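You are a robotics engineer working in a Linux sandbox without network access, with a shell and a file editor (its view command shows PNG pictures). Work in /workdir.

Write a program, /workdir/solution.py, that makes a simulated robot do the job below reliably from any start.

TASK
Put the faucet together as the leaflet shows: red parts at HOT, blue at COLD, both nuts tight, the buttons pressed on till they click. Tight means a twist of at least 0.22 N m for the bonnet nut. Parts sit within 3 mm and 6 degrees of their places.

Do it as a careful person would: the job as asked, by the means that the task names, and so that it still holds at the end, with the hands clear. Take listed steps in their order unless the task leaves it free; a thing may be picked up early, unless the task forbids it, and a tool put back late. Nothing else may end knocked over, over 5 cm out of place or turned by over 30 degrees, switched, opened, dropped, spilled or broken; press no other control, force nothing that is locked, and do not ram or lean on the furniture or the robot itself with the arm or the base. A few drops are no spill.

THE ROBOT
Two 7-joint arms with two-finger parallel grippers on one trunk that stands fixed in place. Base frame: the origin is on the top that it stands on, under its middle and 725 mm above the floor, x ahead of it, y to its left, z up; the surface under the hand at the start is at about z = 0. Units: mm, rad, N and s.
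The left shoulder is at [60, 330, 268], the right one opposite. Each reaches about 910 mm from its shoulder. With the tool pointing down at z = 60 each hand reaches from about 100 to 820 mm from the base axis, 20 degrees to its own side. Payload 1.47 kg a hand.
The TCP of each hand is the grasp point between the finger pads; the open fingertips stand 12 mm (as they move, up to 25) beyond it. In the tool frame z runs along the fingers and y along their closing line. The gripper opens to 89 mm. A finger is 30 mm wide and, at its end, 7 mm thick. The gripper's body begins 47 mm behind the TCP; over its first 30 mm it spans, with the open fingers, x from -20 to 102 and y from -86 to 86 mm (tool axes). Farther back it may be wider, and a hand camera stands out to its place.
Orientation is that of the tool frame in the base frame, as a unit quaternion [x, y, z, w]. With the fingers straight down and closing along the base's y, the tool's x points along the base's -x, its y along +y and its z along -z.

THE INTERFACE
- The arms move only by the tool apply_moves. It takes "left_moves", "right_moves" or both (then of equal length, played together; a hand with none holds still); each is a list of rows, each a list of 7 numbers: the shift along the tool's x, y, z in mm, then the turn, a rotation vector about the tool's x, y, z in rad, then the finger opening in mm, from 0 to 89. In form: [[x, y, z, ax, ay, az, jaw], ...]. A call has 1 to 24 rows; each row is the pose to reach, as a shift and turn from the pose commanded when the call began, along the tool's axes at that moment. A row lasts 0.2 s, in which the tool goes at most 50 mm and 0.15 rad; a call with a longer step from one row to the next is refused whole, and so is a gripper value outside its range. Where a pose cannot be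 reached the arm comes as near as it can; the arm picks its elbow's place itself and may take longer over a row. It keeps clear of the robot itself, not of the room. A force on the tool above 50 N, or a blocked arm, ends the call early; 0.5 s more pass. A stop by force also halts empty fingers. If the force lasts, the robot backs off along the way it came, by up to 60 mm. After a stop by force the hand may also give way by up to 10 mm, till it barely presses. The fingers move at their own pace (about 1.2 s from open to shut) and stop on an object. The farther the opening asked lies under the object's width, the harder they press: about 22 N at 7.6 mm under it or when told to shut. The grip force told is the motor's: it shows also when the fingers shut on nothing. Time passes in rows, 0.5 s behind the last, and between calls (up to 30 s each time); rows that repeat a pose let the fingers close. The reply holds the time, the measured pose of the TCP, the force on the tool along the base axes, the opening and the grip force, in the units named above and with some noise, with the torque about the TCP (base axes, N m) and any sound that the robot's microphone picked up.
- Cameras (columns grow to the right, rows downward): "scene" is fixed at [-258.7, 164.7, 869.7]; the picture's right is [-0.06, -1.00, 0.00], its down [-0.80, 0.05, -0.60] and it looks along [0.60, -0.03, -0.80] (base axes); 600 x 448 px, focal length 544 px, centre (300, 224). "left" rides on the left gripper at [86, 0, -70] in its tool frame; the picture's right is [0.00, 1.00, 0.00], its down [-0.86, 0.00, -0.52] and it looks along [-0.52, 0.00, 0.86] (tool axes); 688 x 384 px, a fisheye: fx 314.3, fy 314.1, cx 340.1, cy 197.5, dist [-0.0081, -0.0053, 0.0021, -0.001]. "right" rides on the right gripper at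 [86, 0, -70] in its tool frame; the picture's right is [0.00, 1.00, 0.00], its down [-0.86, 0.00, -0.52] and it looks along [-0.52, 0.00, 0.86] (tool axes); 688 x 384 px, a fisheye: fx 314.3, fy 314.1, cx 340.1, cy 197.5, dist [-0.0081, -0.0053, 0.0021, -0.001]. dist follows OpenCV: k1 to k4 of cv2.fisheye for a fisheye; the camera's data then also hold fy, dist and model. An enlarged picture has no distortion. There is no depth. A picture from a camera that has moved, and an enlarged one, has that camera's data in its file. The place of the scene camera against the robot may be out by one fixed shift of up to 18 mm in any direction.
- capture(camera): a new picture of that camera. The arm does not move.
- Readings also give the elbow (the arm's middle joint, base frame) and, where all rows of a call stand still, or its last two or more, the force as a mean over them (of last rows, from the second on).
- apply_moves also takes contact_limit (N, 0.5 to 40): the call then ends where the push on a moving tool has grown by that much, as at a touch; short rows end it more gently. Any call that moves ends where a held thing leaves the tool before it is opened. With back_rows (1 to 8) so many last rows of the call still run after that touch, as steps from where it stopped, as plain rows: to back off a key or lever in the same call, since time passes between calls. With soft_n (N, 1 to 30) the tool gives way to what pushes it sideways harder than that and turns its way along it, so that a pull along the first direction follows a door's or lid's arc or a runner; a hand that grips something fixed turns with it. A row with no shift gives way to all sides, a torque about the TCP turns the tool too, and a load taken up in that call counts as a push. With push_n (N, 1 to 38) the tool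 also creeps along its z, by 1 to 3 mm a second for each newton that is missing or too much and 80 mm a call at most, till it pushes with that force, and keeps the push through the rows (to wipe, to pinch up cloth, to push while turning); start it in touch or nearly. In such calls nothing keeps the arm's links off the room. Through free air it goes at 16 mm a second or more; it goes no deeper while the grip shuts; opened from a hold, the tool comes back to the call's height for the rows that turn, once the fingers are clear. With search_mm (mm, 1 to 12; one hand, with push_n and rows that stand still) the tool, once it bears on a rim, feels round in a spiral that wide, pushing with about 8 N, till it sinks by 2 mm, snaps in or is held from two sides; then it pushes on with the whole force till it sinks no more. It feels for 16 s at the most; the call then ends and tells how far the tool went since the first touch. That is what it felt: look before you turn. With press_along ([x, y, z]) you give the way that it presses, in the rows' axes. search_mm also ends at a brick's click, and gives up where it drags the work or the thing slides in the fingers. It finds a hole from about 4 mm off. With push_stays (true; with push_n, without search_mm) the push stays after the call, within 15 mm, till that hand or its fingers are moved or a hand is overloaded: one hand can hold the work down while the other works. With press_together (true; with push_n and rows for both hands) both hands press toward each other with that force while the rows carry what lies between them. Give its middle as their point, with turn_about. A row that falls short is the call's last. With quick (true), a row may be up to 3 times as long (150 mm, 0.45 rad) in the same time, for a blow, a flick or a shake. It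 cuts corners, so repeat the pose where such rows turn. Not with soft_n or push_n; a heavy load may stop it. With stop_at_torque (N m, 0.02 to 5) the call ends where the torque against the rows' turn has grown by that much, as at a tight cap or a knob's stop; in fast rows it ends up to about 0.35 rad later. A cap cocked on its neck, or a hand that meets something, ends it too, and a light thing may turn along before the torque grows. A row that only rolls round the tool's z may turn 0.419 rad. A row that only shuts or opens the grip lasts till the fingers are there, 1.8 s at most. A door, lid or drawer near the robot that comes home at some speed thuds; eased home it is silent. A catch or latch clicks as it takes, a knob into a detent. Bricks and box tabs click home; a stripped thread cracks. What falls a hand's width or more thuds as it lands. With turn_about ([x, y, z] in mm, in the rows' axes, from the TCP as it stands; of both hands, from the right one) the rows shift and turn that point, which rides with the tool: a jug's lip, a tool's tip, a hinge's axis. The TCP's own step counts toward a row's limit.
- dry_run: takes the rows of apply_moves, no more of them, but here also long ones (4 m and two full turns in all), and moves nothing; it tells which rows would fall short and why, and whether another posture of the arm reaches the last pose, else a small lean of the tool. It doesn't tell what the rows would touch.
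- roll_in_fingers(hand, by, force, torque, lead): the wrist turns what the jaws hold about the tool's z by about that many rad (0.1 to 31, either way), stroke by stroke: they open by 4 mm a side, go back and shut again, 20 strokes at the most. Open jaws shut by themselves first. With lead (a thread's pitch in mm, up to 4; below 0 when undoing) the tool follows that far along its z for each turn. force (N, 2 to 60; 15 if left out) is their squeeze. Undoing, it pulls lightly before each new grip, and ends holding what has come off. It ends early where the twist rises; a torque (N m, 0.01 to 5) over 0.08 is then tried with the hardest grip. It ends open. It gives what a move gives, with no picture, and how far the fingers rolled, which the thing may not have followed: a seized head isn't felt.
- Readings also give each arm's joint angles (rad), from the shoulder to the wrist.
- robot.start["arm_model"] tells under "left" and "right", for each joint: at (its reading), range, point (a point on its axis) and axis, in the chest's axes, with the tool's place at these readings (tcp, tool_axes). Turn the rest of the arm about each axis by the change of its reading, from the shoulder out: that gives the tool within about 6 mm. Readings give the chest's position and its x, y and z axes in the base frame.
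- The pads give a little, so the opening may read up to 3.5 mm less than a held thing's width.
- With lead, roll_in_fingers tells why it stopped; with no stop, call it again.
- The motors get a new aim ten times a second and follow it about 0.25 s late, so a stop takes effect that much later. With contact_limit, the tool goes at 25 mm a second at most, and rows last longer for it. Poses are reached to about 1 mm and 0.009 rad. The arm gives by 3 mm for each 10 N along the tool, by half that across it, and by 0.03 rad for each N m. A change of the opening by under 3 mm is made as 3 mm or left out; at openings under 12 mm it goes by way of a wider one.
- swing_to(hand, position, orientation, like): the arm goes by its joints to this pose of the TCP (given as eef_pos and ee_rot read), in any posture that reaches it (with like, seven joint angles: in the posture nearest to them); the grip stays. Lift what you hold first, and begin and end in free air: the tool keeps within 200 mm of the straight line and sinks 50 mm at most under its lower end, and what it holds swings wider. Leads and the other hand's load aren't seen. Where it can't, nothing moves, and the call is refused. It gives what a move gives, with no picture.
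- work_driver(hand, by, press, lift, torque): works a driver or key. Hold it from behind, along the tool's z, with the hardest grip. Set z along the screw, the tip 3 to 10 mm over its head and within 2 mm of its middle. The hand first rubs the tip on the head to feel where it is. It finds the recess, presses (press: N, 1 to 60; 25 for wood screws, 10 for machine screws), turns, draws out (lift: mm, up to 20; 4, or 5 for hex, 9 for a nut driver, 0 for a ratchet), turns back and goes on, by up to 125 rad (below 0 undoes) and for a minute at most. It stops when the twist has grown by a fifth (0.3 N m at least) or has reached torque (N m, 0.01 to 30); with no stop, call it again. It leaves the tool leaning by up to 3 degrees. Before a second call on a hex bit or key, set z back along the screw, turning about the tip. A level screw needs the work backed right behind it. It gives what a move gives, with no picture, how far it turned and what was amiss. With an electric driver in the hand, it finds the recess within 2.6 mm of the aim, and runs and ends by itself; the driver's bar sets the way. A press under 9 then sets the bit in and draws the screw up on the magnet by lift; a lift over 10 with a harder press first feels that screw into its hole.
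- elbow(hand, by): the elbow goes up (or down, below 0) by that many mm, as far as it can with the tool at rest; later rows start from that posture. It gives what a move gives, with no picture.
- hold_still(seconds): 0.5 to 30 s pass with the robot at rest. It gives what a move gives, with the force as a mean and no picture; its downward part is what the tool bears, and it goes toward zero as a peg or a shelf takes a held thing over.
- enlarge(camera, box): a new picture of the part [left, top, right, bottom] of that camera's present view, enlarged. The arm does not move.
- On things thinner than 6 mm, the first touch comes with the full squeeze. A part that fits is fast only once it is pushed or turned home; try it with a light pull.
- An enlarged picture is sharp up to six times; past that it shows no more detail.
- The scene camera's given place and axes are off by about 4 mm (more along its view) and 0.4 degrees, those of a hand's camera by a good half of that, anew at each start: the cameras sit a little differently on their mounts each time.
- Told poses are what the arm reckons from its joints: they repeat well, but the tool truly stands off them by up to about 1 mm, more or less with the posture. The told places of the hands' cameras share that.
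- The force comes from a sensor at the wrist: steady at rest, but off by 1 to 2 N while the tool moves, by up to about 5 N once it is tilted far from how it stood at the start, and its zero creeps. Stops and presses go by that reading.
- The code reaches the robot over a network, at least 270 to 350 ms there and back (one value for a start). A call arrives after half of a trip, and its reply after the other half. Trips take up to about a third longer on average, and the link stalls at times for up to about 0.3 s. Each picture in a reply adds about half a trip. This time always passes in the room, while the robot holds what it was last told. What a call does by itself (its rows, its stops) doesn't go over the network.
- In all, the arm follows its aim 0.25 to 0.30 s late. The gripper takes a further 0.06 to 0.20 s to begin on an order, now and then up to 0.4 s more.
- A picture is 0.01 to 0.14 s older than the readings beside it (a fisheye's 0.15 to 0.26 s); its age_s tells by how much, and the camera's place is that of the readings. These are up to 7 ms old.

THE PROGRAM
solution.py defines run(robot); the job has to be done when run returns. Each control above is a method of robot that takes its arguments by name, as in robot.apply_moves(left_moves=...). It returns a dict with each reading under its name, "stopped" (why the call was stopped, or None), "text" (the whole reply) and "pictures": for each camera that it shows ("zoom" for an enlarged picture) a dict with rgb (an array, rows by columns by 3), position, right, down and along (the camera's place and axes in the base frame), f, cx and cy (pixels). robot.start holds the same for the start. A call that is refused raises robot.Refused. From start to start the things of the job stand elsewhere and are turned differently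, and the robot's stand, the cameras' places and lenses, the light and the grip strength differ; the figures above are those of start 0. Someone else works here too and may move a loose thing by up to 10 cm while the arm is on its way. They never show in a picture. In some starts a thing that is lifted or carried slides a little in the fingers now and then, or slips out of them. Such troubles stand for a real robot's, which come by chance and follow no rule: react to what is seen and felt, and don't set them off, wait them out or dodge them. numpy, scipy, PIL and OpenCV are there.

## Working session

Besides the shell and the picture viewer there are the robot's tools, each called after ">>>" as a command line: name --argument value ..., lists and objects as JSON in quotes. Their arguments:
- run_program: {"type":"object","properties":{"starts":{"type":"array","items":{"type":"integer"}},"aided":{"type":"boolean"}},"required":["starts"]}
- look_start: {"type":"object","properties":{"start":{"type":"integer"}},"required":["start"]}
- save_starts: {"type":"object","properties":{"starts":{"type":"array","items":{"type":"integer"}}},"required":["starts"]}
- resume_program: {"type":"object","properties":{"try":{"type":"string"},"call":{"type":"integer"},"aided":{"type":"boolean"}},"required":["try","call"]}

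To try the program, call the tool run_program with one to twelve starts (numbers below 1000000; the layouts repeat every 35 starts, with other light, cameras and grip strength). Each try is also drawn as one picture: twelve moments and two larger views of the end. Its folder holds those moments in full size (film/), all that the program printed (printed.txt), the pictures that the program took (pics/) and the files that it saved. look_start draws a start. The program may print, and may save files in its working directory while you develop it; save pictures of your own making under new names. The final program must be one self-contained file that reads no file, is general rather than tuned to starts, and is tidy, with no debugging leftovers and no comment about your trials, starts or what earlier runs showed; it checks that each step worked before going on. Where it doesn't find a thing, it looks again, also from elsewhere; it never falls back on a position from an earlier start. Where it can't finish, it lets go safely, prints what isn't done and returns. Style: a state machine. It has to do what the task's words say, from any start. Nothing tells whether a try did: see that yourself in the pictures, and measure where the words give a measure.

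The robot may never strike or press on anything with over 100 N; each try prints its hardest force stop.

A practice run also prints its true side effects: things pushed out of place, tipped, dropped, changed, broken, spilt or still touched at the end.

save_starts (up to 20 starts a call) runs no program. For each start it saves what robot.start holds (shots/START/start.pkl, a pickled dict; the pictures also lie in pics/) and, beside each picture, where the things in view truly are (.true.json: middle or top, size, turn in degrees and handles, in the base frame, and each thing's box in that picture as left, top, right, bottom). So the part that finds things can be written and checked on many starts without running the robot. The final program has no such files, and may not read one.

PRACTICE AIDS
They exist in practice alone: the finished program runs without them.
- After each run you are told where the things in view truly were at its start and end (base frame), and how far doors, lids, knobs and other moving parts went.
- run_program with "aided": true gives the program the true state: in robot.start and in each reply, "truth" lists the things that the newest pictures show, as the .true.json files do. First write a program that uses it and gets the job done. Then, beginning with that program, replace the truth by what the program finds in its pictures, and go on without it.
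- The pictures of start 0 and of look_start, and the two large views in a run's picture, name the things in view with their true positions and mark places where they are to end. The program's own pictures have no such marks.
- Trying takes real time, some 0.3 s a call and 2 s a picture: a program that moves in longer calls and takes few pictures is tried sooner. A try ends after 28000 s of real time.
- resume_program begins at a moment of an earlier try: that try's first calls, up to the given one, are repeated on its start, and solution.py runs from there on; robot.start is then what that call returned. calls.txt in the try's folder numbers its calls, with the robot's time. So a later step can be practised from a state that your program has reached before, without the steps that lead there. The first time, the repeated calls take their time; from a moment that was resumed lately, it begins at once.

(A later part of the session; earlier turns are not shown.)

```bash
cd /workdir/dev; wc -l p*.py; ls
```

```text
   208 p1_geom.py
    46 p2_kin.py
   153 p3_survey.py
   421 p4_parts.py
   103 p5_room.py
   179 p6_arm.py
   247 p7_bench.py
   409 p8_plan.py
   540 p9_job.py
  2306 total
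base0.py
build.py
devlog.py
e1.py
e2.py
e3.py
e4.py
e5.py
e6.py
e_1.py
e_2.py
e_3.py
e_4.py
ed.py
lib.py
mdrop.py
old
p1_geom.py
p2_kin.py
p3_survey.py
p4_parts.py
p5_room.py
p6_arm.py
p7_bench.py
p8_plan.py
p9_job.py
par.sh
s19.py
sheet.py
summ.py
t1.py
t_cal.py
t_cal2.py
t_carry.py
t_dims.py
t_dist.py
t_drop.py
t_fit0.py
t_h.py
t_held.py
t_let.py
t_map.py
t_mdrop.py
t_mis.py
t_plan.py
t_ref.py
t_replay.py
t_rests.py
t_rod.py
t_rod2.py
t_show.py
t_slid.py
t_stats.py
t_strange.py
t_survey.py
t_w.py
t_z.py
util.py
v2
v3
v4
v5
x_common.py
x_drop.py
x_inject.py
x_ref.py
zs.py
```

```bash
cd /workdir/dev; cat p1_geom.py p2_kin.py p3_survey.py
```

```text
import contextlib
import copy
import functools
import heapq
import itertools
import math

import cv2
import numpy as np
from scipy import ndimage
from scipy.optimize import least_squares
from scipy.spatial.transform import Rotation

# --------------------------------------------------------------------------
# Sizes of the things (mm). The faucet's frame lies between its seats, x along the spout.
# --------------------------------------------------------------------------

BOARD_TOP, BOARD_HALF, BOARD_MIDDLE = 40.0, (75.0, 115.0), (25.0, 0.0)
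LABEL_AHEAD, LABEL_HALF = 52.0, (12.0, 26.0)
SEAT_OFFSET, SEAT_TOP, SEAT_BORE = 50.8, 80.2, 10.5
ROD_BEHIND, TUBE_TOP = -17.0, 92.0
THREAD_LEAD = 1.5
BLOCK_TOP, BLOCK_HALF, BLOCK_HOLE, BLOCK_ROD = 24.0, (70.0, 55.0), (40.0, -27.0), (0.0, 30.0)
LEAFLET_HALF, LEAFLET_TOP, LEAFLET_LEAN = (96.5, 210.0), 265.0, 134.0

# --------------------------------------------------------------------------
# Geometry (mm and rad; base frame unless told otherwise)
# --------------------------------------------------------------------------

UP = np.array([0.0, 0.0, 1.0])
QUARTER = math.pi / 2


def wrap(angle, period=2 * math.pi):
    return (angle + period / 2) % period - period / 2


def turn(vector):
    """The rotation matrix of a rotation vector."""
    return cv2.Rodrigues(np.asarray(vector, float))[0]


def rotvec(matrix):
    return Rotation.from_matrix(matrix).as_rotvec()


def spin(angle):
    return turn([0.0, 0.0, angle])


def heading(angle):
    return np.array([math.cos(angle), math.sin(angle), 0.0])


def bearing(vector):
    return math.atan2(vector[1], vector[0])


def unit(vector):
    return vector / np.linalg.norm(vector, axis=-1, keepdims=True)


def at_height(point, z):
    return np.array([point[0], point[1], z], float)


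def apart(a, b):
    """The level distance between two points."""
    return math.hypot(a[0] - b[0], a[1] - b[1])


def pointing_down(yaw, pitch=0.0):
    """Tool axes with the camera's side toward yaw; pitch swings the tips that way."""
    return spin(yaw) @ np.diag([1.0, -1.0, -1.0]) @ turn([0.0, pitch, 0.0])


def yaw_of(axes):
    return bearing(axes[:, 1]) + QUARTER


def circle(radius, z, angles):
    angles = np.asarray(angles, float)
    return np.column_stack([radius * np.cos(angles), radius * np.sin(angles),
                            np.full(len(angles), float(z))])


def around(count):
    return np.arange(count) * 2 * math.pi / count


class Pose:
    """A place and a set of axes (the columns of a matrix)."""

    def __init__(self, origin, axes):
        self.origin, self.axes = np.array(origin, float), np.array(axes, float)

    def world(self, points):
        return self.origin + np.asarray(points, float) @ self.axes.T

    def local(self, points):
        return (np.asarray(points, float) - self.origin) @ self.axes

    def carrying(self, inner):
        return Pose(self.world(inner.origin), self.axes @ inner.axes)

    def inverse(self):
        return Pose(-self.origin @ self.axes, self.axes.T)

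    def moved(self, shift):
        return Pose(self.origin + shift, self.axes)

    def turned(self, vector, about):
        rotation = turn(vector)
        return Pose(about + rotation @ (self.origin - about), rotation @ self.axes)

    def angle_to(self, other):
        return np.linalg.norm(rotvec(self.axes.T @ other.axes))

    def distance_to(self, other):
        return np.linalg.norm(self.origin - other.origin)

    def tilt(self):
        return math.acos(np.clip(self.axes[2, 2], -1, 1))


class Frame(Pose):
    """The place and yaw of a thing that stands level."""

    def __init__(self, origin, yaw):
        super().__init__(origin, spin(yaw))
        self.yaw = float(yaw)

    def local_grid(self):
        x, y = np.meshgrid(GRID_X - self.origin[0], GRID_Y - self.origin[1], indexing="ij")
        return x * self.axes[0, 0] + y * self.axes[1, 0], x * self.axes[0, 1] + y * self.axes[1, 1]


class View:
    """A picture with its camera's pose and lens."""

    def __init__(self, picture, position=None, axes=None):
        self.rgb = np.asarray(picture["rgb"])
        self.position = np.array(picture["position"] if position is None else position, float)
        self.axes = camera_axes(picture) if axes is None else axes
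        self.focal = np.array([picture["f"], picture.get("fy", picture["f"])], float)
        self.centre = np.array([picture["cx"], picture["cy"]], float) - 0.5
        self.bend = picture["dist"] if picture.get("model") == "fisheye" else None
        self.size = np.array(self.rgb.shape[1::-1])

    def reduced(self, factor):
        small = copy.copy(self)
        small.size = self.size // factor
        small.rgb = cv2.resize(self.rgb, tuple(small.size.tolist()), interpolation=cv2.INTER_AREA)
        small.focal, small.centre = self.focal / factor, (self.centre + 0.5) / factor - 0.5
        return small

    def _stretch(self, angle):
        return 1 + sum(k * angle ** (2 * i + 2) for i, k in enumerate(self.bend))

    def project(self, points):
        local = (np.asarray(points, float) - self.position) @ self.axes
        side, depth = local[..., :2], local[..., 2:]
        if self.bend is None:
            return self.centre + self.focal * side / np.maximum(depth, 1e-3)
        radius = np.linalg.norm(side, axis=-1, keepdims=True) + 1e-9
        angle = np.arctan2(radius, depth)
        return self.centre + self.focal * side / radius * angle * self._stretch(np.minimum(angle, 1.4))

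    def rays(self, pixels):
        side = (np.asarray(pixels, float) - self.centre) / self.focal
        if self.bend is None:
            depth = np.ones(side.shape[:-1] + (1,))
        else:
            radius = np.linalg.norm(side, axis=-1, keepdims=True) + 1e-9
            angle = radius
            for _ in range(4):
                angle = radius / self._stretch(angle)
            side, depth = side / radius * np.sin(angle), np.cos(angle)
        return unit(np.concatenate([side, depth], -1)) @ self.axes.T

    def on_level(self, pixels, z):
        """Where the rays of these pixels meet the level plane at height z."""
        rays = self.rays(pixels)
        return self.position + rays * (z - self.position[2]) / np.minimum(rays[..., 2:], -0.02)

    def shows(self, pixels, margin=0.0):
        return np.all((pixels >= margin) & (pixels <= self.size - 1 - margin), axis=-1)

    def scale(self, point):
        """Pixels to the mm at a point."""
        offset = np.asarray(point, float) - self.position
        return self.focal[0] / (offset @ self.axes[:, 2] if self.bend is None else np.linalg.norm(offset))


def camera_axes(picture):
    axes = np.column_stack([picture[key] for key in ("right", "down", "along")])
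    return Rotation.from_matrix(axes).as_matrix()


def sample(image, pixels):
    """The image's values at pixel positions of any shape."""
    flat = np.asarray(pixels, np.float32).reshape(-1, 2)
    count = len(flat)
    flat = np.resize(flat, (count // 1024 + 1, 1024, 2))
    values = cv2.remap(image, flat, None, cv2.INTER_LINEAR, borderMode=cv2.BORDER_REPLICATE)
    return values.reshape((-1,) + image.shape[2:])[:count].reshape(np.shape(pixels)[:-1] + image.shape[2:])


class Chain:
    """An arm's kinematics, for judging reach and posture."""

    def __init__(self, model, chest, shoulder_sign):
        self.zero = np.array(model["at"], float)
        self.limits = np.array(model["range"], float)
        self.points = np.array(model["point"], float) + chest
        self.axes = unit(np.array(model["axis"], float))
        self.tcp = np.array(model["tcp"], float) + chest
        self.tool = Rotation.from_matrix(np.array(model["tool_axes"], float).T).as_matrix()
        self.shoulder = self.points[0]
        self.sign = shoulder_sign

    def forward(self, joints):
        """The joints' points and axes, the TCP and the tool's axes."""
        rotation, shift = np.eye(3), np.zeros(3)
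        points, axes = np.empty((7, 3)), np.empty((7, 3))
        for i in range(7):
            points[i], axes[i] = rotation @ self.points[i] + shift, rotation @ self.axes[i]
            rotation = rotation @ turn(self.axes[i] * (joints[i] - self.zero[i]))
            shift = points[i] - rotation @ self.points[i]
        return points, axes, rotation @ self.tcp + shift, rotation @ self.tool

    def posture(self, position, tool, seed=None):
        """Elbow-up joint angles that reach the pose with some range to spare, or None."""
        if seed is None:
            outward = bearing(position - self.shoulder)
            seed = [-self.sign * outward, 0.0, 0.0, 2.1, 0.0, 1.0,
                    self.sign * wrap(yaw_of(tool) - outward)]
        joints = np.array(seed, float)
        free = [0, 1, 3, 4, 5, 6]
        for _ in range(40):
            points, axes, tcp, now = self.forward(joints)
            error = np.concatenate([position - tcp, 200 * cv2.Rodrigues(tool @ now.T)[0].ravel()])
            if np.abs(error).max() < 0.3:
                break
            jacobian = np.hstack([np.cross(axes, tcp - points), 200 * axes])[free].T
            step = jacobian.T @ np.linalg.solve(jacobian @ jacobian.T + 25 * np.eye(6), error)
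            joints[free] += step * min(1.0, 0.4 / np.abs(step).max())
        else:
            return None
        spare = np.minimum(joints - self.limits[:, 0], self.limits[:, 1] - joints)
        cramped = apart(points[5], self.shoulder) < 115
        return joints if spare.min() > 0.06 and spare[6] > 0.2 and joints[3] > 0.62 and not cramped else None


# --------------------------------------------------------------------------
# Finding things in wide pictures
# --------------------------------------------------------------------------

CELL = 4.0
GRID_X, GRID_Y = np.arange(-160.0, 1000.0, CELL), np.arange(-760.0, 760.0, CELL)


class Colours:
    """Masks of the job's colours in a view, judged against the grey of the table top."""

    def __init__(self, view, grey=None):
        self.view = view
        rgb = cv2.GaussianBlur(view.rgb.astype(np.float32), (0, 0), 0.6)
        self.grey = table_grey(rgb[::4, ::4], 150) if grey is None else grey
        tone = self.grey.mean()
        cast = (self.grey - tone) * np.minimum(1, rgb.mean(-1, keepdims=True) / tone)
        self.level = np.maximum(rgb - cast, 0) / tone
        self.hue, self.chroma, self.value = cv2.split(cv2.cvtColor(self.level, cv2.COLOR_RGB2HSV))
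        hue, chroma, value = self.hue, self.chroma, self.value
        self.red = ((hue < 14) | (hue > 335)) & (chroma > 0.42) & (value > 0.4)
        self.blue = (hue > 200) & (hue < 250) & (chroma > 0.42) & (value > 0.4)
        self.brass = (hue > 20) & (hue < 70) & (value > 0.45) & (
            (chroma > 0.55) | ((chroma > 0.25) & (hue > 45) & (value > 2)))
        self.white = (chroma < 0.25) & (value > 1.55)
        self.wood = (hue > 20) & (hue < 60) & (chroma > 0.2) & (value > 1.3)
        self.light = value > 1.55
        self.table = (chroma < 0.3) & (value < 1.55)
        self.seen = cv2.erode(cv2.dilate((value > 0.42).astype(np.uint8), np.ones((9, 9))), np.ones((17, 17))) > 0


def table_grey(rgb, ceiling):
    pixels = rgb.reshape(-1, 3).astype(np.float32)
    top, low = pixels.max(1), pixels.min(1)
    plain = pixels[(low > 24) & (top < ceiling) & (top - low < 0.3 * top)]
    return np.median(plain, 0).astype(np.float32) if len(plain) > 50 else np.full(3, 85, np.float32)


def plan_view(looks, mask, z, blend=np.nanmean):
    """A map of the level z: in how many of the views a mask holds there; nan where none sees."""
    points = np.dstack([*np.meshgrid(GRID_X, GRID_Y, indexing="ij"), np.full((len(GRID_X), len(GRID_Y)), z)])
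    layers = []
    for look in looks:
        pixels = look.view.project(points)
        layer = sample(mask(look).astype(np.float32), pixels)
        layer[~(look.view.shows(pixels) & (sample(look.seen.astype(np.uint8), pixels) > 0))] = np.nan
        layers.append(layer)
    layers = np.array(layers)
    unseen = np.isnan(layers).all(0)
    layers[:, unseen] = 0
    return np.where(unseen, np.nan, blend(layers, axis=0))


def best_placing(terms, yaws, extent, allowed=None):
    """The score, place and yaw at which a pattern suits the maps best.

    Each term is (map, zone, weight); zone(x, y) tells which points of the thing's
    own frame belong to it."""
    steps = np.arange(-int(extent / CELL), int(extent / CELL) + 1) * CELL
    dx, dy = np.meshgrid(steps, steps, indexing="ij")
    maps = [np.nan_to_num(chart, nan=0.4).astype(np.float32) for chart, _, _ in terms]
    best = (-np.inf, None, None)
    for yaw in yaws:
        x, y = dx * math.cos(yaw) + dy * math.sin(yaw), dy * math.cos(yaw) - dx * math.sin(yaw)
        score = 0.0
        for chart, (_, zone, weight) in zip(maps, terms):
            kernel = zone(x, y).astype(np.float32)
            score = score + weight * cv2.filter2D(chart, -1, kernel / kernel.sum(), borderType=cv2.BORDER_CONSTANT)
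        if allowed is not None:
            score = np.where(allowed, score, -np.inf)
        i, j = np.unravel_index(np.argmax(score), score.shape)
        if score[i, j] > best[0]:
            best = (float(score[i, j]), np.array([GRID_X[i], GRID_Y[j], 0.0]), yaw)
    return best


def find_placing(terms, yaws, extent, allowed=None):
    step = yaws[1] - yaws[0]
    _, _, yaw = best_placing(terms, yaws, extent, allowed)
    score, place, yaw = best_placing(terms, yaw + step * np.linspace(-0.75, 0.75, 7), extent, allowed)
    return score, Frame(place, yaw)


def within(x, y, half, middle=(0.0, 0.0), grow=0.0):
    return (np.abs(x - middle[0]) < half[0] + grow) & (np.abs(y - middle[1]) < half[1] + grow)


def near(point, radius):
    return np.hypot(GRID_X[:, None] - point[0], GRID_Y[None, :] - point[1]) < radius


def find_faucet(looks):
    """The faucet's frame and the side (1 or -1, along its y) that is labelled HOT."""
    light = plan_view(looks, lambda c: c.light, BOARD_TOP)
    labels = {colour: plan_view(looks, mask, BOARD_TOP) for colour, mask in (
        ("red", lambda c: c.light & (c.level[..., 0] > 1.2 * c.level[..., 1]) & ((c.hue < 20) | (c.hue > 320))),
        ("blue", lambda c: c.level[..., 2] > 1.08 * c.level[..., 0]))}
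    seats = plan_view(looks, lambda c: c.brass, SEAT_TOP)

    def board(x, y, grow):
        return within(x, y, BOARD_HALF, BOARD_MIDDLE, grow)

    score, frame = find_placing([
        (light, lambda x, y: board(x, y, 0) & ~board(x, y, -16), 1.0),
        (light, lambda x, y: board(x, y, 16) & ~board(x, y, 0), -1.0),
        (light, lambda x, y: board(x, y, 0), 0.5),
        (seats, lambda x, y: np.abs(np.hypot(x, np.abs(y) - SEAT_OFFSET) - 13) < 4, 0.5),
    ], around(45), 175)
    if score < 1.0:
        return None
    evidence = 0.0
    for side in (1, -1):
        x, y = frame.local_grid()
        zone = within(x, y, LABEL_HALF, (LABEL_AHEAD, side * SEAT_OFFSET))
        evidence += side * np.nansum((labels["red"] - labels["blue"])[zone])
    return frame, 1 if evidence > 0 else -1


def find_block(looks, allowed):
    light = plan_view(looks, lambda c: c.light, BLOCK_TOP)
    wood = plan_view(looks, lambda c: c.wood, BLOCK_TOP, np.nanmax)

    def block(x, y, grow):
        return within(x, y, BLOCK_HALF, grow=grow)

    score, frame = find_placing([
        (wood, lambda x, y: block(x, y, 0), 0.3),
        (light, lambda x, y: block(x, y, 0), 0.5),
        (light, lambda x, y: block(x, y, 0) & ~block(x, y, -12), 0.5),
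        (light, lambda x, y: block(x, y, 14) & ~block(x, y, 0), -1.0),
        (light, lambda x, y: np.hypot(np.abs(x) - BLOCK_HOLE[0], y - BLOCK_HOLE[1]) < 9, -0.3),
    ], around(45), 110, allowed)
    return frame if score > 0.6 else None


def find_leaflet(looks, faucet):
    """The frame of the leaflet's stand; its x points the way that the page faces."""
    light = plan_view(looks, lambda c: ~c.table, 0.0, np.nanmin)
    depth, half = LEAFLET_HALF

    def front(x, y, grow):
        return within(x, y, (depth / 2, half), (depth / 2, 0), grow)

    x, y = faucet.local_grid()
    score, frame = find_placing([
        (light, lambda x, y: front(x, y, 0) & (x > depth - 20), 1.0),
        (light, lambda x, y: front(x, y, 16) & (x > depth) & (np.abs(y) < half), -1.0),
        (light, lambda x, y: front(x, y, 0) & (np.abs(y) > half - 24), 0.5),
        (light, lambda x, y: front(x, y, 24) & (np.abs(y) > half), -0.5),
    ], faucet.yaw + np.radians(np.arange(-48, 49, 6)), 270, (x < -100) & (np.hypot(x, y) < 520))
    return frame if score > 0.6 else None
```

```bash
cd /workdir/dev; cat p4_parts.py
```

```text
# --------------------------------------------------------------------------
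# The parts' shapes. A part's frame has its origin in the middle of its foot and z along its axis.
# --------------------------------------------------------------------------

def lathe(*profile, sides=28):
    """Points of a convex body of revolution, from (radius, z) pairs."""
    return np.vstack([circle(radius, z, around(sides)) for radius, z in profile])


def cuboid(low, high):
    return np.array([[x, y, z] for x in (low[0], high[0]) for y in (low[1], high[1])
                     for z in (low[2], high[2])], float)


def square(half, z):
    return circle(half * math.sqrt(2), z, around(4) + QUARTER / 2)


def handle_arms():
    level = turn([0.0, QUARTER, 0.0])
    pieces = (lathe((4.8, 9), (4.8, 17), sides=12), lathe((4.8, 17), (6.9, 21), (6.9, 25.2), (3.4, 28), sides=12))
    return [("white", (piece @ level.T + 15.0 * UP) @ spin(yaw).T) for yaw in around(4) for piece in pieces]


class Shape:
    """Convex pieces as (colour, points), and flat faces as (colour, points, 1 or -1 for the side that shows).

    Rests are the ways in which it can lie, as (tilt, turn about its own axis); period is the
    turn after which it looks the same, 0 if it is round."""

    def __init__(self, pieces, faces=(), rests=(), period=0.0):
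        self.pieces, self.faces, self.period = pieces, faces, period
        self.rests = [(0.0, 0.0)] + [tuple(np.radians(rest)) for rest in rests]
        self.points = np.vstack([points for _, points in pieces])
        self.height = self.points[:, 2].max()
        self.radius = np.hypot(self.points[:, 0], self.points[:, 1]).max()
        self.middle = self.height / 2 * UP
        self.size = np.linalg.norm(self.points - self.middle, axis=1).max()
        self.colours = {colour for colour, _ in pieces}

    def resting(self, axes, place):
        """Its pose with these axes and its middle over the place, on the level of that place."""
        offset = axes @ self.middle
        return Pose(place - at_height(offset, (self.points @ axes[2]).min()), axes)


ROD_NECK = 62.0
KNOB = ("metal", lathe((2.1, ROD_NECK), (6.8, 66.5), (6.9, 76.5), (4.6, 80)))
SHAPES = {
    "cartridge": Shape(
        [("white", lathe((9.0, 0), (10.0, 1.5), (10.0, 20.5))),
         ("white", lathe((10.0, 20.5), (10.0, 24))),
         ("paint", cuboid((-2.5, 10, 20.5), (2.5, 13.7, 24))),
         ("paint", cuboid((-2.5, -13.7, 20.5), (2.5, -10, 24))),
         ("paint", lathe((13.9, 24), (13.9, 26.5))),
         ("paint", lathe((9.6, 26.5), (9.6, 38.5), (8.6, 39.5))),
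         ("brass", np.vstack([square(4, 39.5), square(4, 66.5), square(3, 69)]))],
        [("brass", square(3, 69), 1)],
        [(102, 0), (102, 90), (81, 0), (81, 90)], math.pi),
    "nut": Shape(
        [("brass", lathe((19.3, 0), (19.2, 11.5), (19.0, 14.3)))],
        [("brass", lathe((18.7, 14.4)), 1), ("hole", lathe((10.5, 14.4)), 1),
         ("brass", lathe((16.0, 0)), -1), ("hole", lathe((10.5, 12.3)), -1)],
        [(180, 0), (90, 0)]),
    "handle": Shape(
        [("white", lathe((12.0, 0), (11.9, 23.5), (11.3, 24)))] + handle_arms(),
        [("hole", square(4.3, 24), 1), ("hole", square(4.3, 0), -1)],
        [(180, 0), (48, 45), (101, 45), (90, 0)], QUARTER),
    "button": Shape(
        [("paint", lathe((9.4, 0), (9.3, 9.8), (7.3, 12.3)))],
        [("letter", lathe((5.5, 12.3)), 1)],
        [(180, 0), (90, 0)]),
    "rod": Shape([("metal", lathe((2.1, 0), (2.1, ROD_NECK), sides=12)), KNOB], rests=[(86, 0)]),
    "rod in sleeve": Shape([("brass", lathe((6.0, 19), (6.0, 35))), ("metal", lathe((2.1, 35), (2.1, ROD_NECK))), KNOB]),
}


# --------------------------------------------------------------------------
# Fitting a shape to an enlarged picture: coarsely by colours and edges, then finely by edges
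# --------------------------------------------------------------------------

def fill_hull(canvas, pixels, value):
    hull = cv2.convexHull(np.round(np.clip(pixels, -2000, 4000) * 16).astype(np.int32))
    cv2.fillConvexPoly(canvas, hull, value, cv2.LINE_8, 4)


def render(shape, pose, view):
    """The pieces and faces that show, from far to near, and a picture of their numbers (from 1)."""
    eye = pose.local(view.position)

    def depth(piece):
        middle = piece[1].mean(0)
        return round(abs(middle[2] - eye[2]), 1), np.linalg.norm(middle - eye)

    layers = sorted(shape.pieces, key=depth, reverse=True)
    layers += [(colour, points) for colour, points, side in shape.faces
               if side * unit(eye - points[0])[2] > (0.6 if side < 0 < points[0, 2] else 0)]
    canvas = np.zeros(view.rgb.shape[:2], np.uint8)
    for number, (_, points) in enumerate(layers, 1):
        fill_hull(canvas, view.project(pose.world(points)), number)
    return layers, canvas


def colours_of(layers, numbers):
    return np.array([""] + [colour for colour, _ in layers])[numbers]


def outline(shape, pose, view):
    """Points on the part's visible edges, with the edges' outward normals in the picture."""
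    layers, canvas = render(shape, pose, view)
    spacing = max(3.0, 0.7 * view.scale(pose.origin))
    found, normals = [np.zeros((0, 3))], [np.zeros((0, 2))]
    for number, (colour, points) in enumerate(layers, 1):
        world = pose.world(points)
        pixels = view.project(world)
        corners = cv2.convexHull(pixels.astype(np.float32), returnPoints=False).ravel()
        ring = np.append(corners, corners[0])
        length = np.append(0, np.cumsum(np.linalg.norm(np.diff(pixels[ring], axis=0), axis=1)))
        marks = np.arange(spacing / 2, min(length[-1], 4000), spacing)
        if colour == "letter" or not len(marks):
            continue
        side = np.searchsorted(length, marks) - 1
        share = ((marks - length[side]) / (length[side + 1] - length[side]))[:, None]
        spots = world[ring[side]] * (1 - share) + world[ring[side + 1]] * share
        outward = unit((pixels[ring[side + 1]] - pixels[ring[side]])[:, ::-1] * [1, -1])
        at = view.project(spots)
        inner, outer = (canvas[tuple(np.clip(np.round(at + step * outward), 0, view.size - 1).astype(int).T[::-1])]
                        for step in (-2, 2))
        shows = view.shows(at, 8) & (inner == number) & (outer < number)
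        if number <= len(shape.pieces):
            shows &= colours_of(layers, outer) != colour
        found.append(spots[shows])
        normals.append(outward[shows])
    return np.vstack(found), np.vstack(normals)


def ramp(values, middle, width):
    return np.clip((values - middle) / width, -1, 1)


def evidence(view, paint, fingers, wood, known):
    """For each colour of the shapes, how much each pixel speaks for it (1) or against it (-1)."""
    colours = Colours(view, table_grey(view.rgb[~fingers & ~wood & ~known], 215))
    red, green, blue = cv2.split(colours.level)
    value = colours.value
    warmth = (red - blue) / (red + 0.15)
    dazzle = ramp(view.rgb[..., 1].astype(np.float32), 238, 12)
    glare = np.minimum(np.maximum(dazzle, ramp(value, 1.6, 0.3)), ramp(green - blue, 0.08 * value, 0.1))
    white = np.minimum(np.maximum(ramp(value, 1.3, 0.3), -0.6), -ramp(colours.chroma, 0.33, 0.1))
    brass = np.maximum(np.minimum(ramp(warmth, 0.42, 0.12), ramp(green - blue, 0.2 * (red - blue), 0.05)), glare)
    tint = (red - 1.3 * np.maximum(green, blue)) / (red + 0.15) if paint == "red" else (
        (blue - 0.5 * (red + green)) / (blue + 0.15) - 0.1)
    streaks = ramp(np.sqrt(grain(np.maximum(value, 0.8))[1][..., 0]), 0.06, 0.05).clip(-0.5)
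    metal = np.where(wood, 0.7 * streaks, np.maximum(ramp(value, 1.2, 0.15), streaks))
    white = np.where(wood, np.minimum(white, 0.25), white)
    brass = np.where(wood, np.minimum(brass, np.maximum(ramp(colours.chroma, 0.55, 0.1), -0.3)), brass)
    brass = np.maximum(brass, -np.clip(np.minimum((value - 0.3) / 0.4, -dazzle), 0, 1))
    maps = {"white": white, "brass": brass, "metal": metal,
            "paint": ramp(tint, 0.15, 0.1), "hole": -0.5 * np.maximum(white, brass), "letter": np.full_like(value, 0.3)}
    return {name: np.where(fingers & (value < 0.5), 0, chart).astype(np.float32) for name, chart in maps.items()}


def grain(image):
    """The edges of a picture with several channels: two channels for their direction, and their strength."""
    x, y = (np.atleast_3d(cv2.Sobel(image, cv2.CV_32F, *order, scale=0.125)) for order in ((1, 0), (0, 1)))
    return np.dstack([(x * x - y * y).sum(2), (2 * x * y).sum(2)]), (x * x + y * y).sum(2)[..., None]


def freedom(shift=(0, 0, 0), rotation=(0, 0, 0)):
    return np.concatenate([shift, rotation])


class Match:
    """A shape's pose in a picture, with how well its edges, its colours and its surroundings agree."""

    def __init__(self, shape, pose, support=0.0, filled=-1.0, alone=-1.0, shown=0.0):
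        self.shape, self.pose, self.support, self.filled, self.alone = shape, pose, support, filled, alone
        self.score = support * (0.7 + 0.3 * shown) + 0.35 * filled + 0.25 * alone

    def credible(self):
        """Whether the thing is there; a plain button is easily taken for a piece of something else."""
        bar = 1.3 if self.shape is SHAPES["button"] else 0.95
        return self.support > 0.5 and self.support + 0.3 * (min(self.filled, 0.6) + self.alone) > bar

    def __str__(self):  #dev
        return "[%s tilt %.0f yaw %.1f sup %.2f fill %.2f alone %.2f]" % (self.pose.world(self.shape.middle).round(1), math.degrees(self.pose.tilt()), math.degrees(bearing(self.pose.axes[:, 0])), self.support, self.filled, self.alone)  #dev


class Closeup:
    """An enlarged view in which to fit shapes.

    fingers, wood and known are masks of the fingers, of the board and block, and of things that are
    not sought; screens is the room whose solids may stand between the camera and a part."""

    def __init__(self, view, paint, fingers, wood, known, screens):
        self.view, self.small, self.fingers, self.screens = view, view.reduced(4), fingers, screens
        self.logs = np.log(cv2.GaussianBlur(view.rgb.astype(np.float32), (0, 0), 1.2) + 14)
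        size = tuple(self.small.size.tolist())
        fingers, wood, known = (cv2.resize(mask.astype(np.uint8), size) > 0 for mask in (fingers, wood, known))
        direction, strength = grain(np.log(self.small.rgb.astype(np.float32) + 14))
        self.maps = evidence(self.small, paint, fingers, wood, known)
        self.maps["edges"] = cv2.GaussianBlur(direction / (strength + 0.004), (0, 0), 0.6)
        for chart in self.maps.values():
            chart[known] = np.minimum(chart[known], 0) * (chart.ndim == 2)

    def slide(self, shape, pose, normal, reach):
        """The best score and pose when the part slides by up to reach in the plane with that normal."""
        view, middle = self.small, pose.world(shape.middle)
        layers, canvas = render(shape, pose, view)
        left, top, width, height = cv2.boundingRect(cv2.dilate(canvas, np.ones((5, 5))))
        if width == 0:
            return -np.inf, pose
        names = colours_of(layers, canvas[top:top + height, left:left + width])
        scale = view.scale(middle)
        patterns = {colour: (names == colour).astype(np.float32) / scale ** 2 for colour, _ in layers}
        direction, strength = grain(cv2.GaussianBlur(np.dstack([names == colour for colour in {"", *shape.colours}]).astype(np.float32), (0, 0), 0.7))
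        patterns["edges"] = 4 * direction / np.sqrt(2 * strength + 1e-6) / scale
        pad, score = max(1, int(reach * scale)), 0.0
        for name, pattern in patterns.items():
            area = cv2.copyMakeBorder(self.maps[name], *[pad] * 4, cv2.BORDER_CONSTANT)
            area = area[top:top + height + 2 * pad, left:left + width + 2 * pad]
            score = score + cv2.matchTemplate(area, pattern.astype(np.float32), cv2.TM_CCORR)
        row, column = np.unravel_index(np.argmax(score), score.shape)
        ray = view.rays(view.project(middle) + [column - pad, row - pad])
        found = view.position + ray * ((middle - view.position) @ normal) / (ray @ normal)
        return score[row, column], pose.moved(found - middle)

    def in_sight(self, points):
        """Which points neither the fingers nor the furniture hide."""
        sight = points[:, None] + unit(self.view.position - points)[:, None] * np.geomspace(5, 120, 12)[:, None]
        screened = self.screens.distances(sight.reshape(-1, 3)).reshape(len(points), 12).min(1) < -2
        return ~screened & (sample(self.fingers, self.view.project(points)) == 0)

    def refine(self, shape, pose, freedoms, visible=None):
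        """The match at which the part's edges lie on the picture's.

        Each freedom is (shift, turn about the part's middle) of the size that is to be expected."""
        view, freedoms = self.view, np.array(freedoms, float)
        total, support = np.zeros(len(freedoms)), 0.0
        for reach in (2.0, 1.0, 0.8):
            points, normals = outline(shape, pose, view)
            shown = (visible or self.in_sight)(points)
            if shown.sum() < 20:
                return Match(shape, pose)
            points, normals, middle = points[shown], normals[shown], pose.world(shape.middle)
            scale, pixels = view.scale(middle), view.project(points)
            steps = np.arange(-reach - 0.2, reach + 0.21, 0.1)
            profile = sample(self.logs, pixels[:, None] + normals[:, None] * steps[:, None] * scale)
            slope = np.linalg.norm(profile[:, 4:] - profile[:, :-4], axis=2)
            peaks = np.where(slope >= ndimage.maximum_filter1d(slope, 5, axis=1), slope, 0)
            peaks[:, [0, -1]] = 0
            strength = np.clip(peaks - 0.06, 0, 0.5)
            nudged = [points + 0.01 * (free[:3] + np.cross(free[3:], points - middle)) for free in freedoms]
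            motion = np.sum((view.project(nudged) - pixels) * normals, 2).T / (0.01 * scale)
            change = np.zeros(len(freedoms))
            for blur in np.geomspace(0.6 * reach, 0.25, 14):
                pull = strength * np.exp(-0.5 * ((steps[2:-2] - (motion @ change)[:, None]) / blur) ** 2)
                weight = pull.sum(1)
                target = pull @ steps[2:-2] / (weight + 1e-9)
                trust = weight / (weight + 0.08)
                change = np.linalg.solve(motion.T @ (motion * trust[:, None]) + np.eye(len(freedoms)),
                                         motion.T @ (trust * target) - total)
            total += change
            step = change @ freedoms
            pose = pose.turned(step[3:], middle).moved(step[:3])
            support = np.sum(weight > 0.03) / max(len(points), 0.6 * len(shown))
        if shape is SHAPES["rod"] and visible is None:
            knob = weight[pose.local(points)[:, 2] > ROD_NECK] > 0.03
            support = 0.6 * support + 0.4 * knob.sum() / max(len(knob), 20)
        return Match(shape, pose, support, *self.colouring(shape, pose), shown.mean())

    def colouring(self, shape, pose):
        """How well the colours fill the part's outline, and whether they end there (both at most 1)."""
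        layers, canvas = render(shape, pose, self.small)
        names = colours_of(layers, canvas)
        inside = np.concatenate([self.maps[colour][names == colour] for colour in shape.colours])
        gap = cv2.distanceTransform((canvas == 0).astype(np.uint8), cv2.DIST_L2, 3) / self.small.scale(pose.origin)
        outside = np.max([self.maps[colour] for colour in shape.colours], 0)[(gap > 1.5) & (gap < 5)]
        if not len(inside) or not len(outside):
            return -1.0, -1.0
        return inside.sum() / (np.abs(inside).sum() + 0.1 * len(inside)), 1 - 2 * np.mean(outside > 0.3)

    def fit_resting(self, shape, place, rests, reach, former=None):
        """The best match of a part that rests near the place, on the level of that place."""
        starts = [] if former is None else [former, self.slide(shape, former, UP, reach)[1]]
        for tilt, roll in rests:
            lying = math.sin(tilt) > 0.01
            span = 2 * math.pi if lying else shape.period
            axes = turn([0.0, tilt, 0.0]) @ spin(roll)
            trials = [self.slide(shape, shape.resting(spin(yaw) @ axes, place), UP, reach)
                      for yaw in np.arange(0, span + 1e-6, math.radians(12))[:-1 if span else 1]]
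            for _, pose in sorted(trials, key=lambda trial: -trial[0])[:3 if "metal" in shape.colours else 1]:
                nearby = [self.slide(shape, pose.turned(change * UP, pose.world(shape.middle)), UP, 4)
                          for change in (np.radians([-8, -4, 0, 4, 8]) if span else [0.0])]
                starts.append(max(nearby, key=lambda trial: trial[0])[1])
        matches = []
        for pose in starts:
            free, axis = [freedom((2, 0, 0)), freedom((0, 2, 0))], pose.axes[:, 2]
            if shape.period or math.sin(pose.tilt()) > 0.01:
                free.append(freedom(rotation=0.2 * UP))
            if shape.period == math.pi and math.sin(pose.tilt()) > 0.5:
                free += [freedom(rotation=0.06 * np.cross(UP, axis)), freedom(rotation=0.2 * axis)]
            matches.append(self.refine(shape, pose, free))
        return max(matches, key=lambda match: match.score)

    def fit_leaning(self, shape, place, reach, former=None):
        """The best match of a part that lies any way round near the place, on or over its level."""
        rolls = np.arange(3) * QUARTER / 3 if shape.period == QUARTER else [0.0]
        trials = []
        for tilt, roll in itertools.product(np.radians(np.arange(10, 180, 20)), rolls):
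            for yaw in around(round(22 * math.sin(tilt))):
                start = shape.resting(spin(yaw) @ turn([0.0, tilt, 0.0]) @ spin(roll), place + 2 * UP)
                trials.append(self.slide(shape, start, UP, reach))
        starts = [pose for _, pose in sorted(trials, key=lambda trial: -trial[0])[:8]]
        starts += [] if former is None else [self.slide(shape, former, UP, reach)[1]]
        depth = unit(place - self.view.position)
        free = [*(freedom(2 * axis) for axis in np.eye(3)), freedom(10 * depth)]
        matches = []
        for pose in starts:
            for _ in range(2):
                turns = [freedom(rotation=0.2 * axis) for axis in pose.axes.T[:3 if shape.period else 2]]
                matches.append(self.refine(shape, pose, free + turns))
                pose = matches[-1].pose
        return max(matches, key=lambda match: match.score)

    def fit_gripped(self, shape, tool, width, pose, freedoms=None):
        """The match of a part between the pads; unless told otherwise it may only be off across them."""
        across, closing, _ = tool.axes.T
        freedoms = [*(freedoms or [freedom(1.5 * across)]), freedom(0.6 * closing),
                    freedom(rotation=0.05 * (shape.period == QUARTER) * pose.axes[:, 2])]

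        def visible(points):
            between = np.abs(tool.local(points)[:, 1]) < width / 2 - 0.5
            return between | (sample(self.fingers, self.view.project(points)) == 0)

        return self.refine(shape, pose, freedoms, visible)

    def fit_carried(self, shape, tool, width, former, pivot, stiffness):
        """The pose of a part that may have sagged, or slid any way, from its former pose between the pads.

        The less likely a slide, the better it has to fit; stiffness is that doubt for each rad of tilt."""
        across, closing, along = tool.axes.T
        steady = self.fit_gripped(shape, tool, width, former)
        drift = steady.pose.distance_to(former)
        note("steady", steady.support, (steady.pose.origin - former.origin) @ tool.axes)  #dev
        if steady.support > 0.75 and drift < 1.5:
            return steady.pose
        options = [(steady, 0.05 * max(0.0, drift - 1.5))]
        options += [(self.fit_gripped(shape, tool, width, former.moved(-depth * UP), [freedom(2 * UP)]), 0.03)
                    for depth in (2, 5, 8)]
        tilting = freedom(np.cross(0.1 * closing, former.world(shape.middle) - pivot), 0.1 * closing)
        starts = [former.turned(tilt * closing, pivot).moved(-depth * UP)
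                  for tilt in np.radians(np.arange(-48, 49, 4)) for depth in np.arange(-3, 17, 1.5)]
        trials = [(self.slide(shape, start, along, 1)[0], start) for start in starts]
        for _, start in [(0, former), *sorted(trials, key=lambda trial: -trial[0])[:5]]:
            options.append((self.fit_gripped(shape, tool, width, start, [freedom(3 * UP), tilting]), 0.05))
        trials = [self.slide(shape, start, along, 12) for start in starts[::3]]
        for _, start in sorted(trials, key=lambda trial: -trial[0])[:4]:
            free = [freedom(3 * across), freedom(3 * along), tilting]
            options.append((self.fit_gripped(shape, tool, width, start, free), 0.15))
        options = [(match.support + 0.1 * match.filled - doubt - stiffness * match.pose.angle_to(former), match)
                   for match, doubt in options if match.support > 0.55]
        for score, match in options: note("   option", score, match, (match.pose.world(former.local(pivot)) - pivot) @ tool.axes)  #dev
        return max(options, key=lambda option: option[0])[1].pose if options else former

    def by_lugs(self, shape, pose):
        """A cartridge's pose, or that pose a quarter turn on if the colour of the lugs speaks for it."""
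        other = pose.turned(QUARTER * pose.axes[:, 2], pose.origin)
        painted = [colours_of(*render(shape, option, self.small)) == "paint" for option in (pose, other)]
        lead = np.sum(self.maps["paint"] * (painted[1].astype(float) - painted[0]))
        note("lugs", lead / self.small.scale(pose.origin) ** 2)  #dev
        return other if lead > self.small.scale(pose.origin) ** 2 else pose


def letter_h(right, up):
    return (np.abs(right) < 3.85) & (np.abs(up) < 4.4) & ((np.abs(right) > 1.95) | (np.abs(up) < 0.8))


def letter_c(right, up):
    ring = (np.hypot(right / 4.2, up / 4.5) < 1) & (np.hypot(right / 2.35, up / 3.0) > 1)
    return ring & (np.abs(up - 0.15) > 0.4 * right + 0.45 * np.sign(right))


def read_letter(view, top, paint):
    """The yaw from which the letter on a button's top reads upright, or None if it shows no letter."""
    def disc(radius, step):
        x, y = np.meshgrid(*[np.arange(-radius, radius + step / 2, step)] * 2)
        return np.dstack([x, y, 0 * x])[np.hypot(x, y) <= radius]

    def standard(rows):
        return unit(rows - rows.mean(1, keepdims=True) + 1e-9)

    spots, yaws, letter = disc(6.0, 0.2), around(360), letter_h if paint == "red" else letter_c
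    rgb = sample(view.rgb.astype(np.float32), view.project(top + disc(2.0, 0.2)[:, None] + spots))
    patterns = np.array([letter(spots @ heading(yaw + QUARTER), -spots @ heading(yaw)) for yaw in yaws], float)
    fits = (standard(rgb.min(-1) / (rgb.max(-1) + 8)) @ standard(patterns).T).max(0)
    note("letter", paint, fits.max(), np.degrees(yaws[np.argmax(fits)]))  #dev
    return yaws[np.argmax(fits)] if fits.max() > 0.6 else None


def find_bore(view, guess, yaw):
    """The middle of a seat's dark opening near the guess, or None."""
    rgb = cv2.GaussianBlur(view.rgb.astype(np.float32), (0, 0), 1.0)
    glow = np.sqrt(np.maximum(rgb[..., 0] - 0.5 * rgb[..., 2], 0) + 6)
    angles = around(90)
    spokes = circle(1.0, 0.0, yaw + angles[np.abs(np.sin(angles)) > 0.4])
    steps = np.arange(-11, 11.1, 0.5)
    middles = guess + np.dstack([*np.meshgrid(steps, steps), np.zeros((len(steps), len(steps)))]).reshape(-1, 3)
    inner, outer = (sample(glow, view.project(middles[:, None] + r * spokes)) for r in (SEAT_BORE - 1, SEAT_BORE + 1))
    middle = middles[np.argmax(np.minimum(outer - inner, 4).mean(1))]
    radii = SEAT_BORE + np.arange(-1.5, 1.51, 0.1)
    for _ in range(2):
        slope = np.gradient(sample(glow, view.project(middle + spokes[:, None] * radii[:, None])), axis=1)
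        peak = np.maximum(slope - 0.6 * slope.max(1, keepdims=True), 0) + 1e-9
        edge = peak @ radii / peak.sum(1)
        fit = least_squares(lambda p: spokes[:, :2] @ p[:2] + p[2] - edge, [0, 0, SEAT_BORE], loss="cauchy", f_scale=0.1)
        middle = middle + [fit.x[0], fit.x[1], 0]
    note("bore", fit.x[2], np.mean(np.abs(fit.fun) < 0.3))  #dev
    return middle if np.mean(np.abs(fit.fun) < 0.3) > 0.55 and abs(fit.x[2] - SEAT_BORE) < 0.8 else None
```

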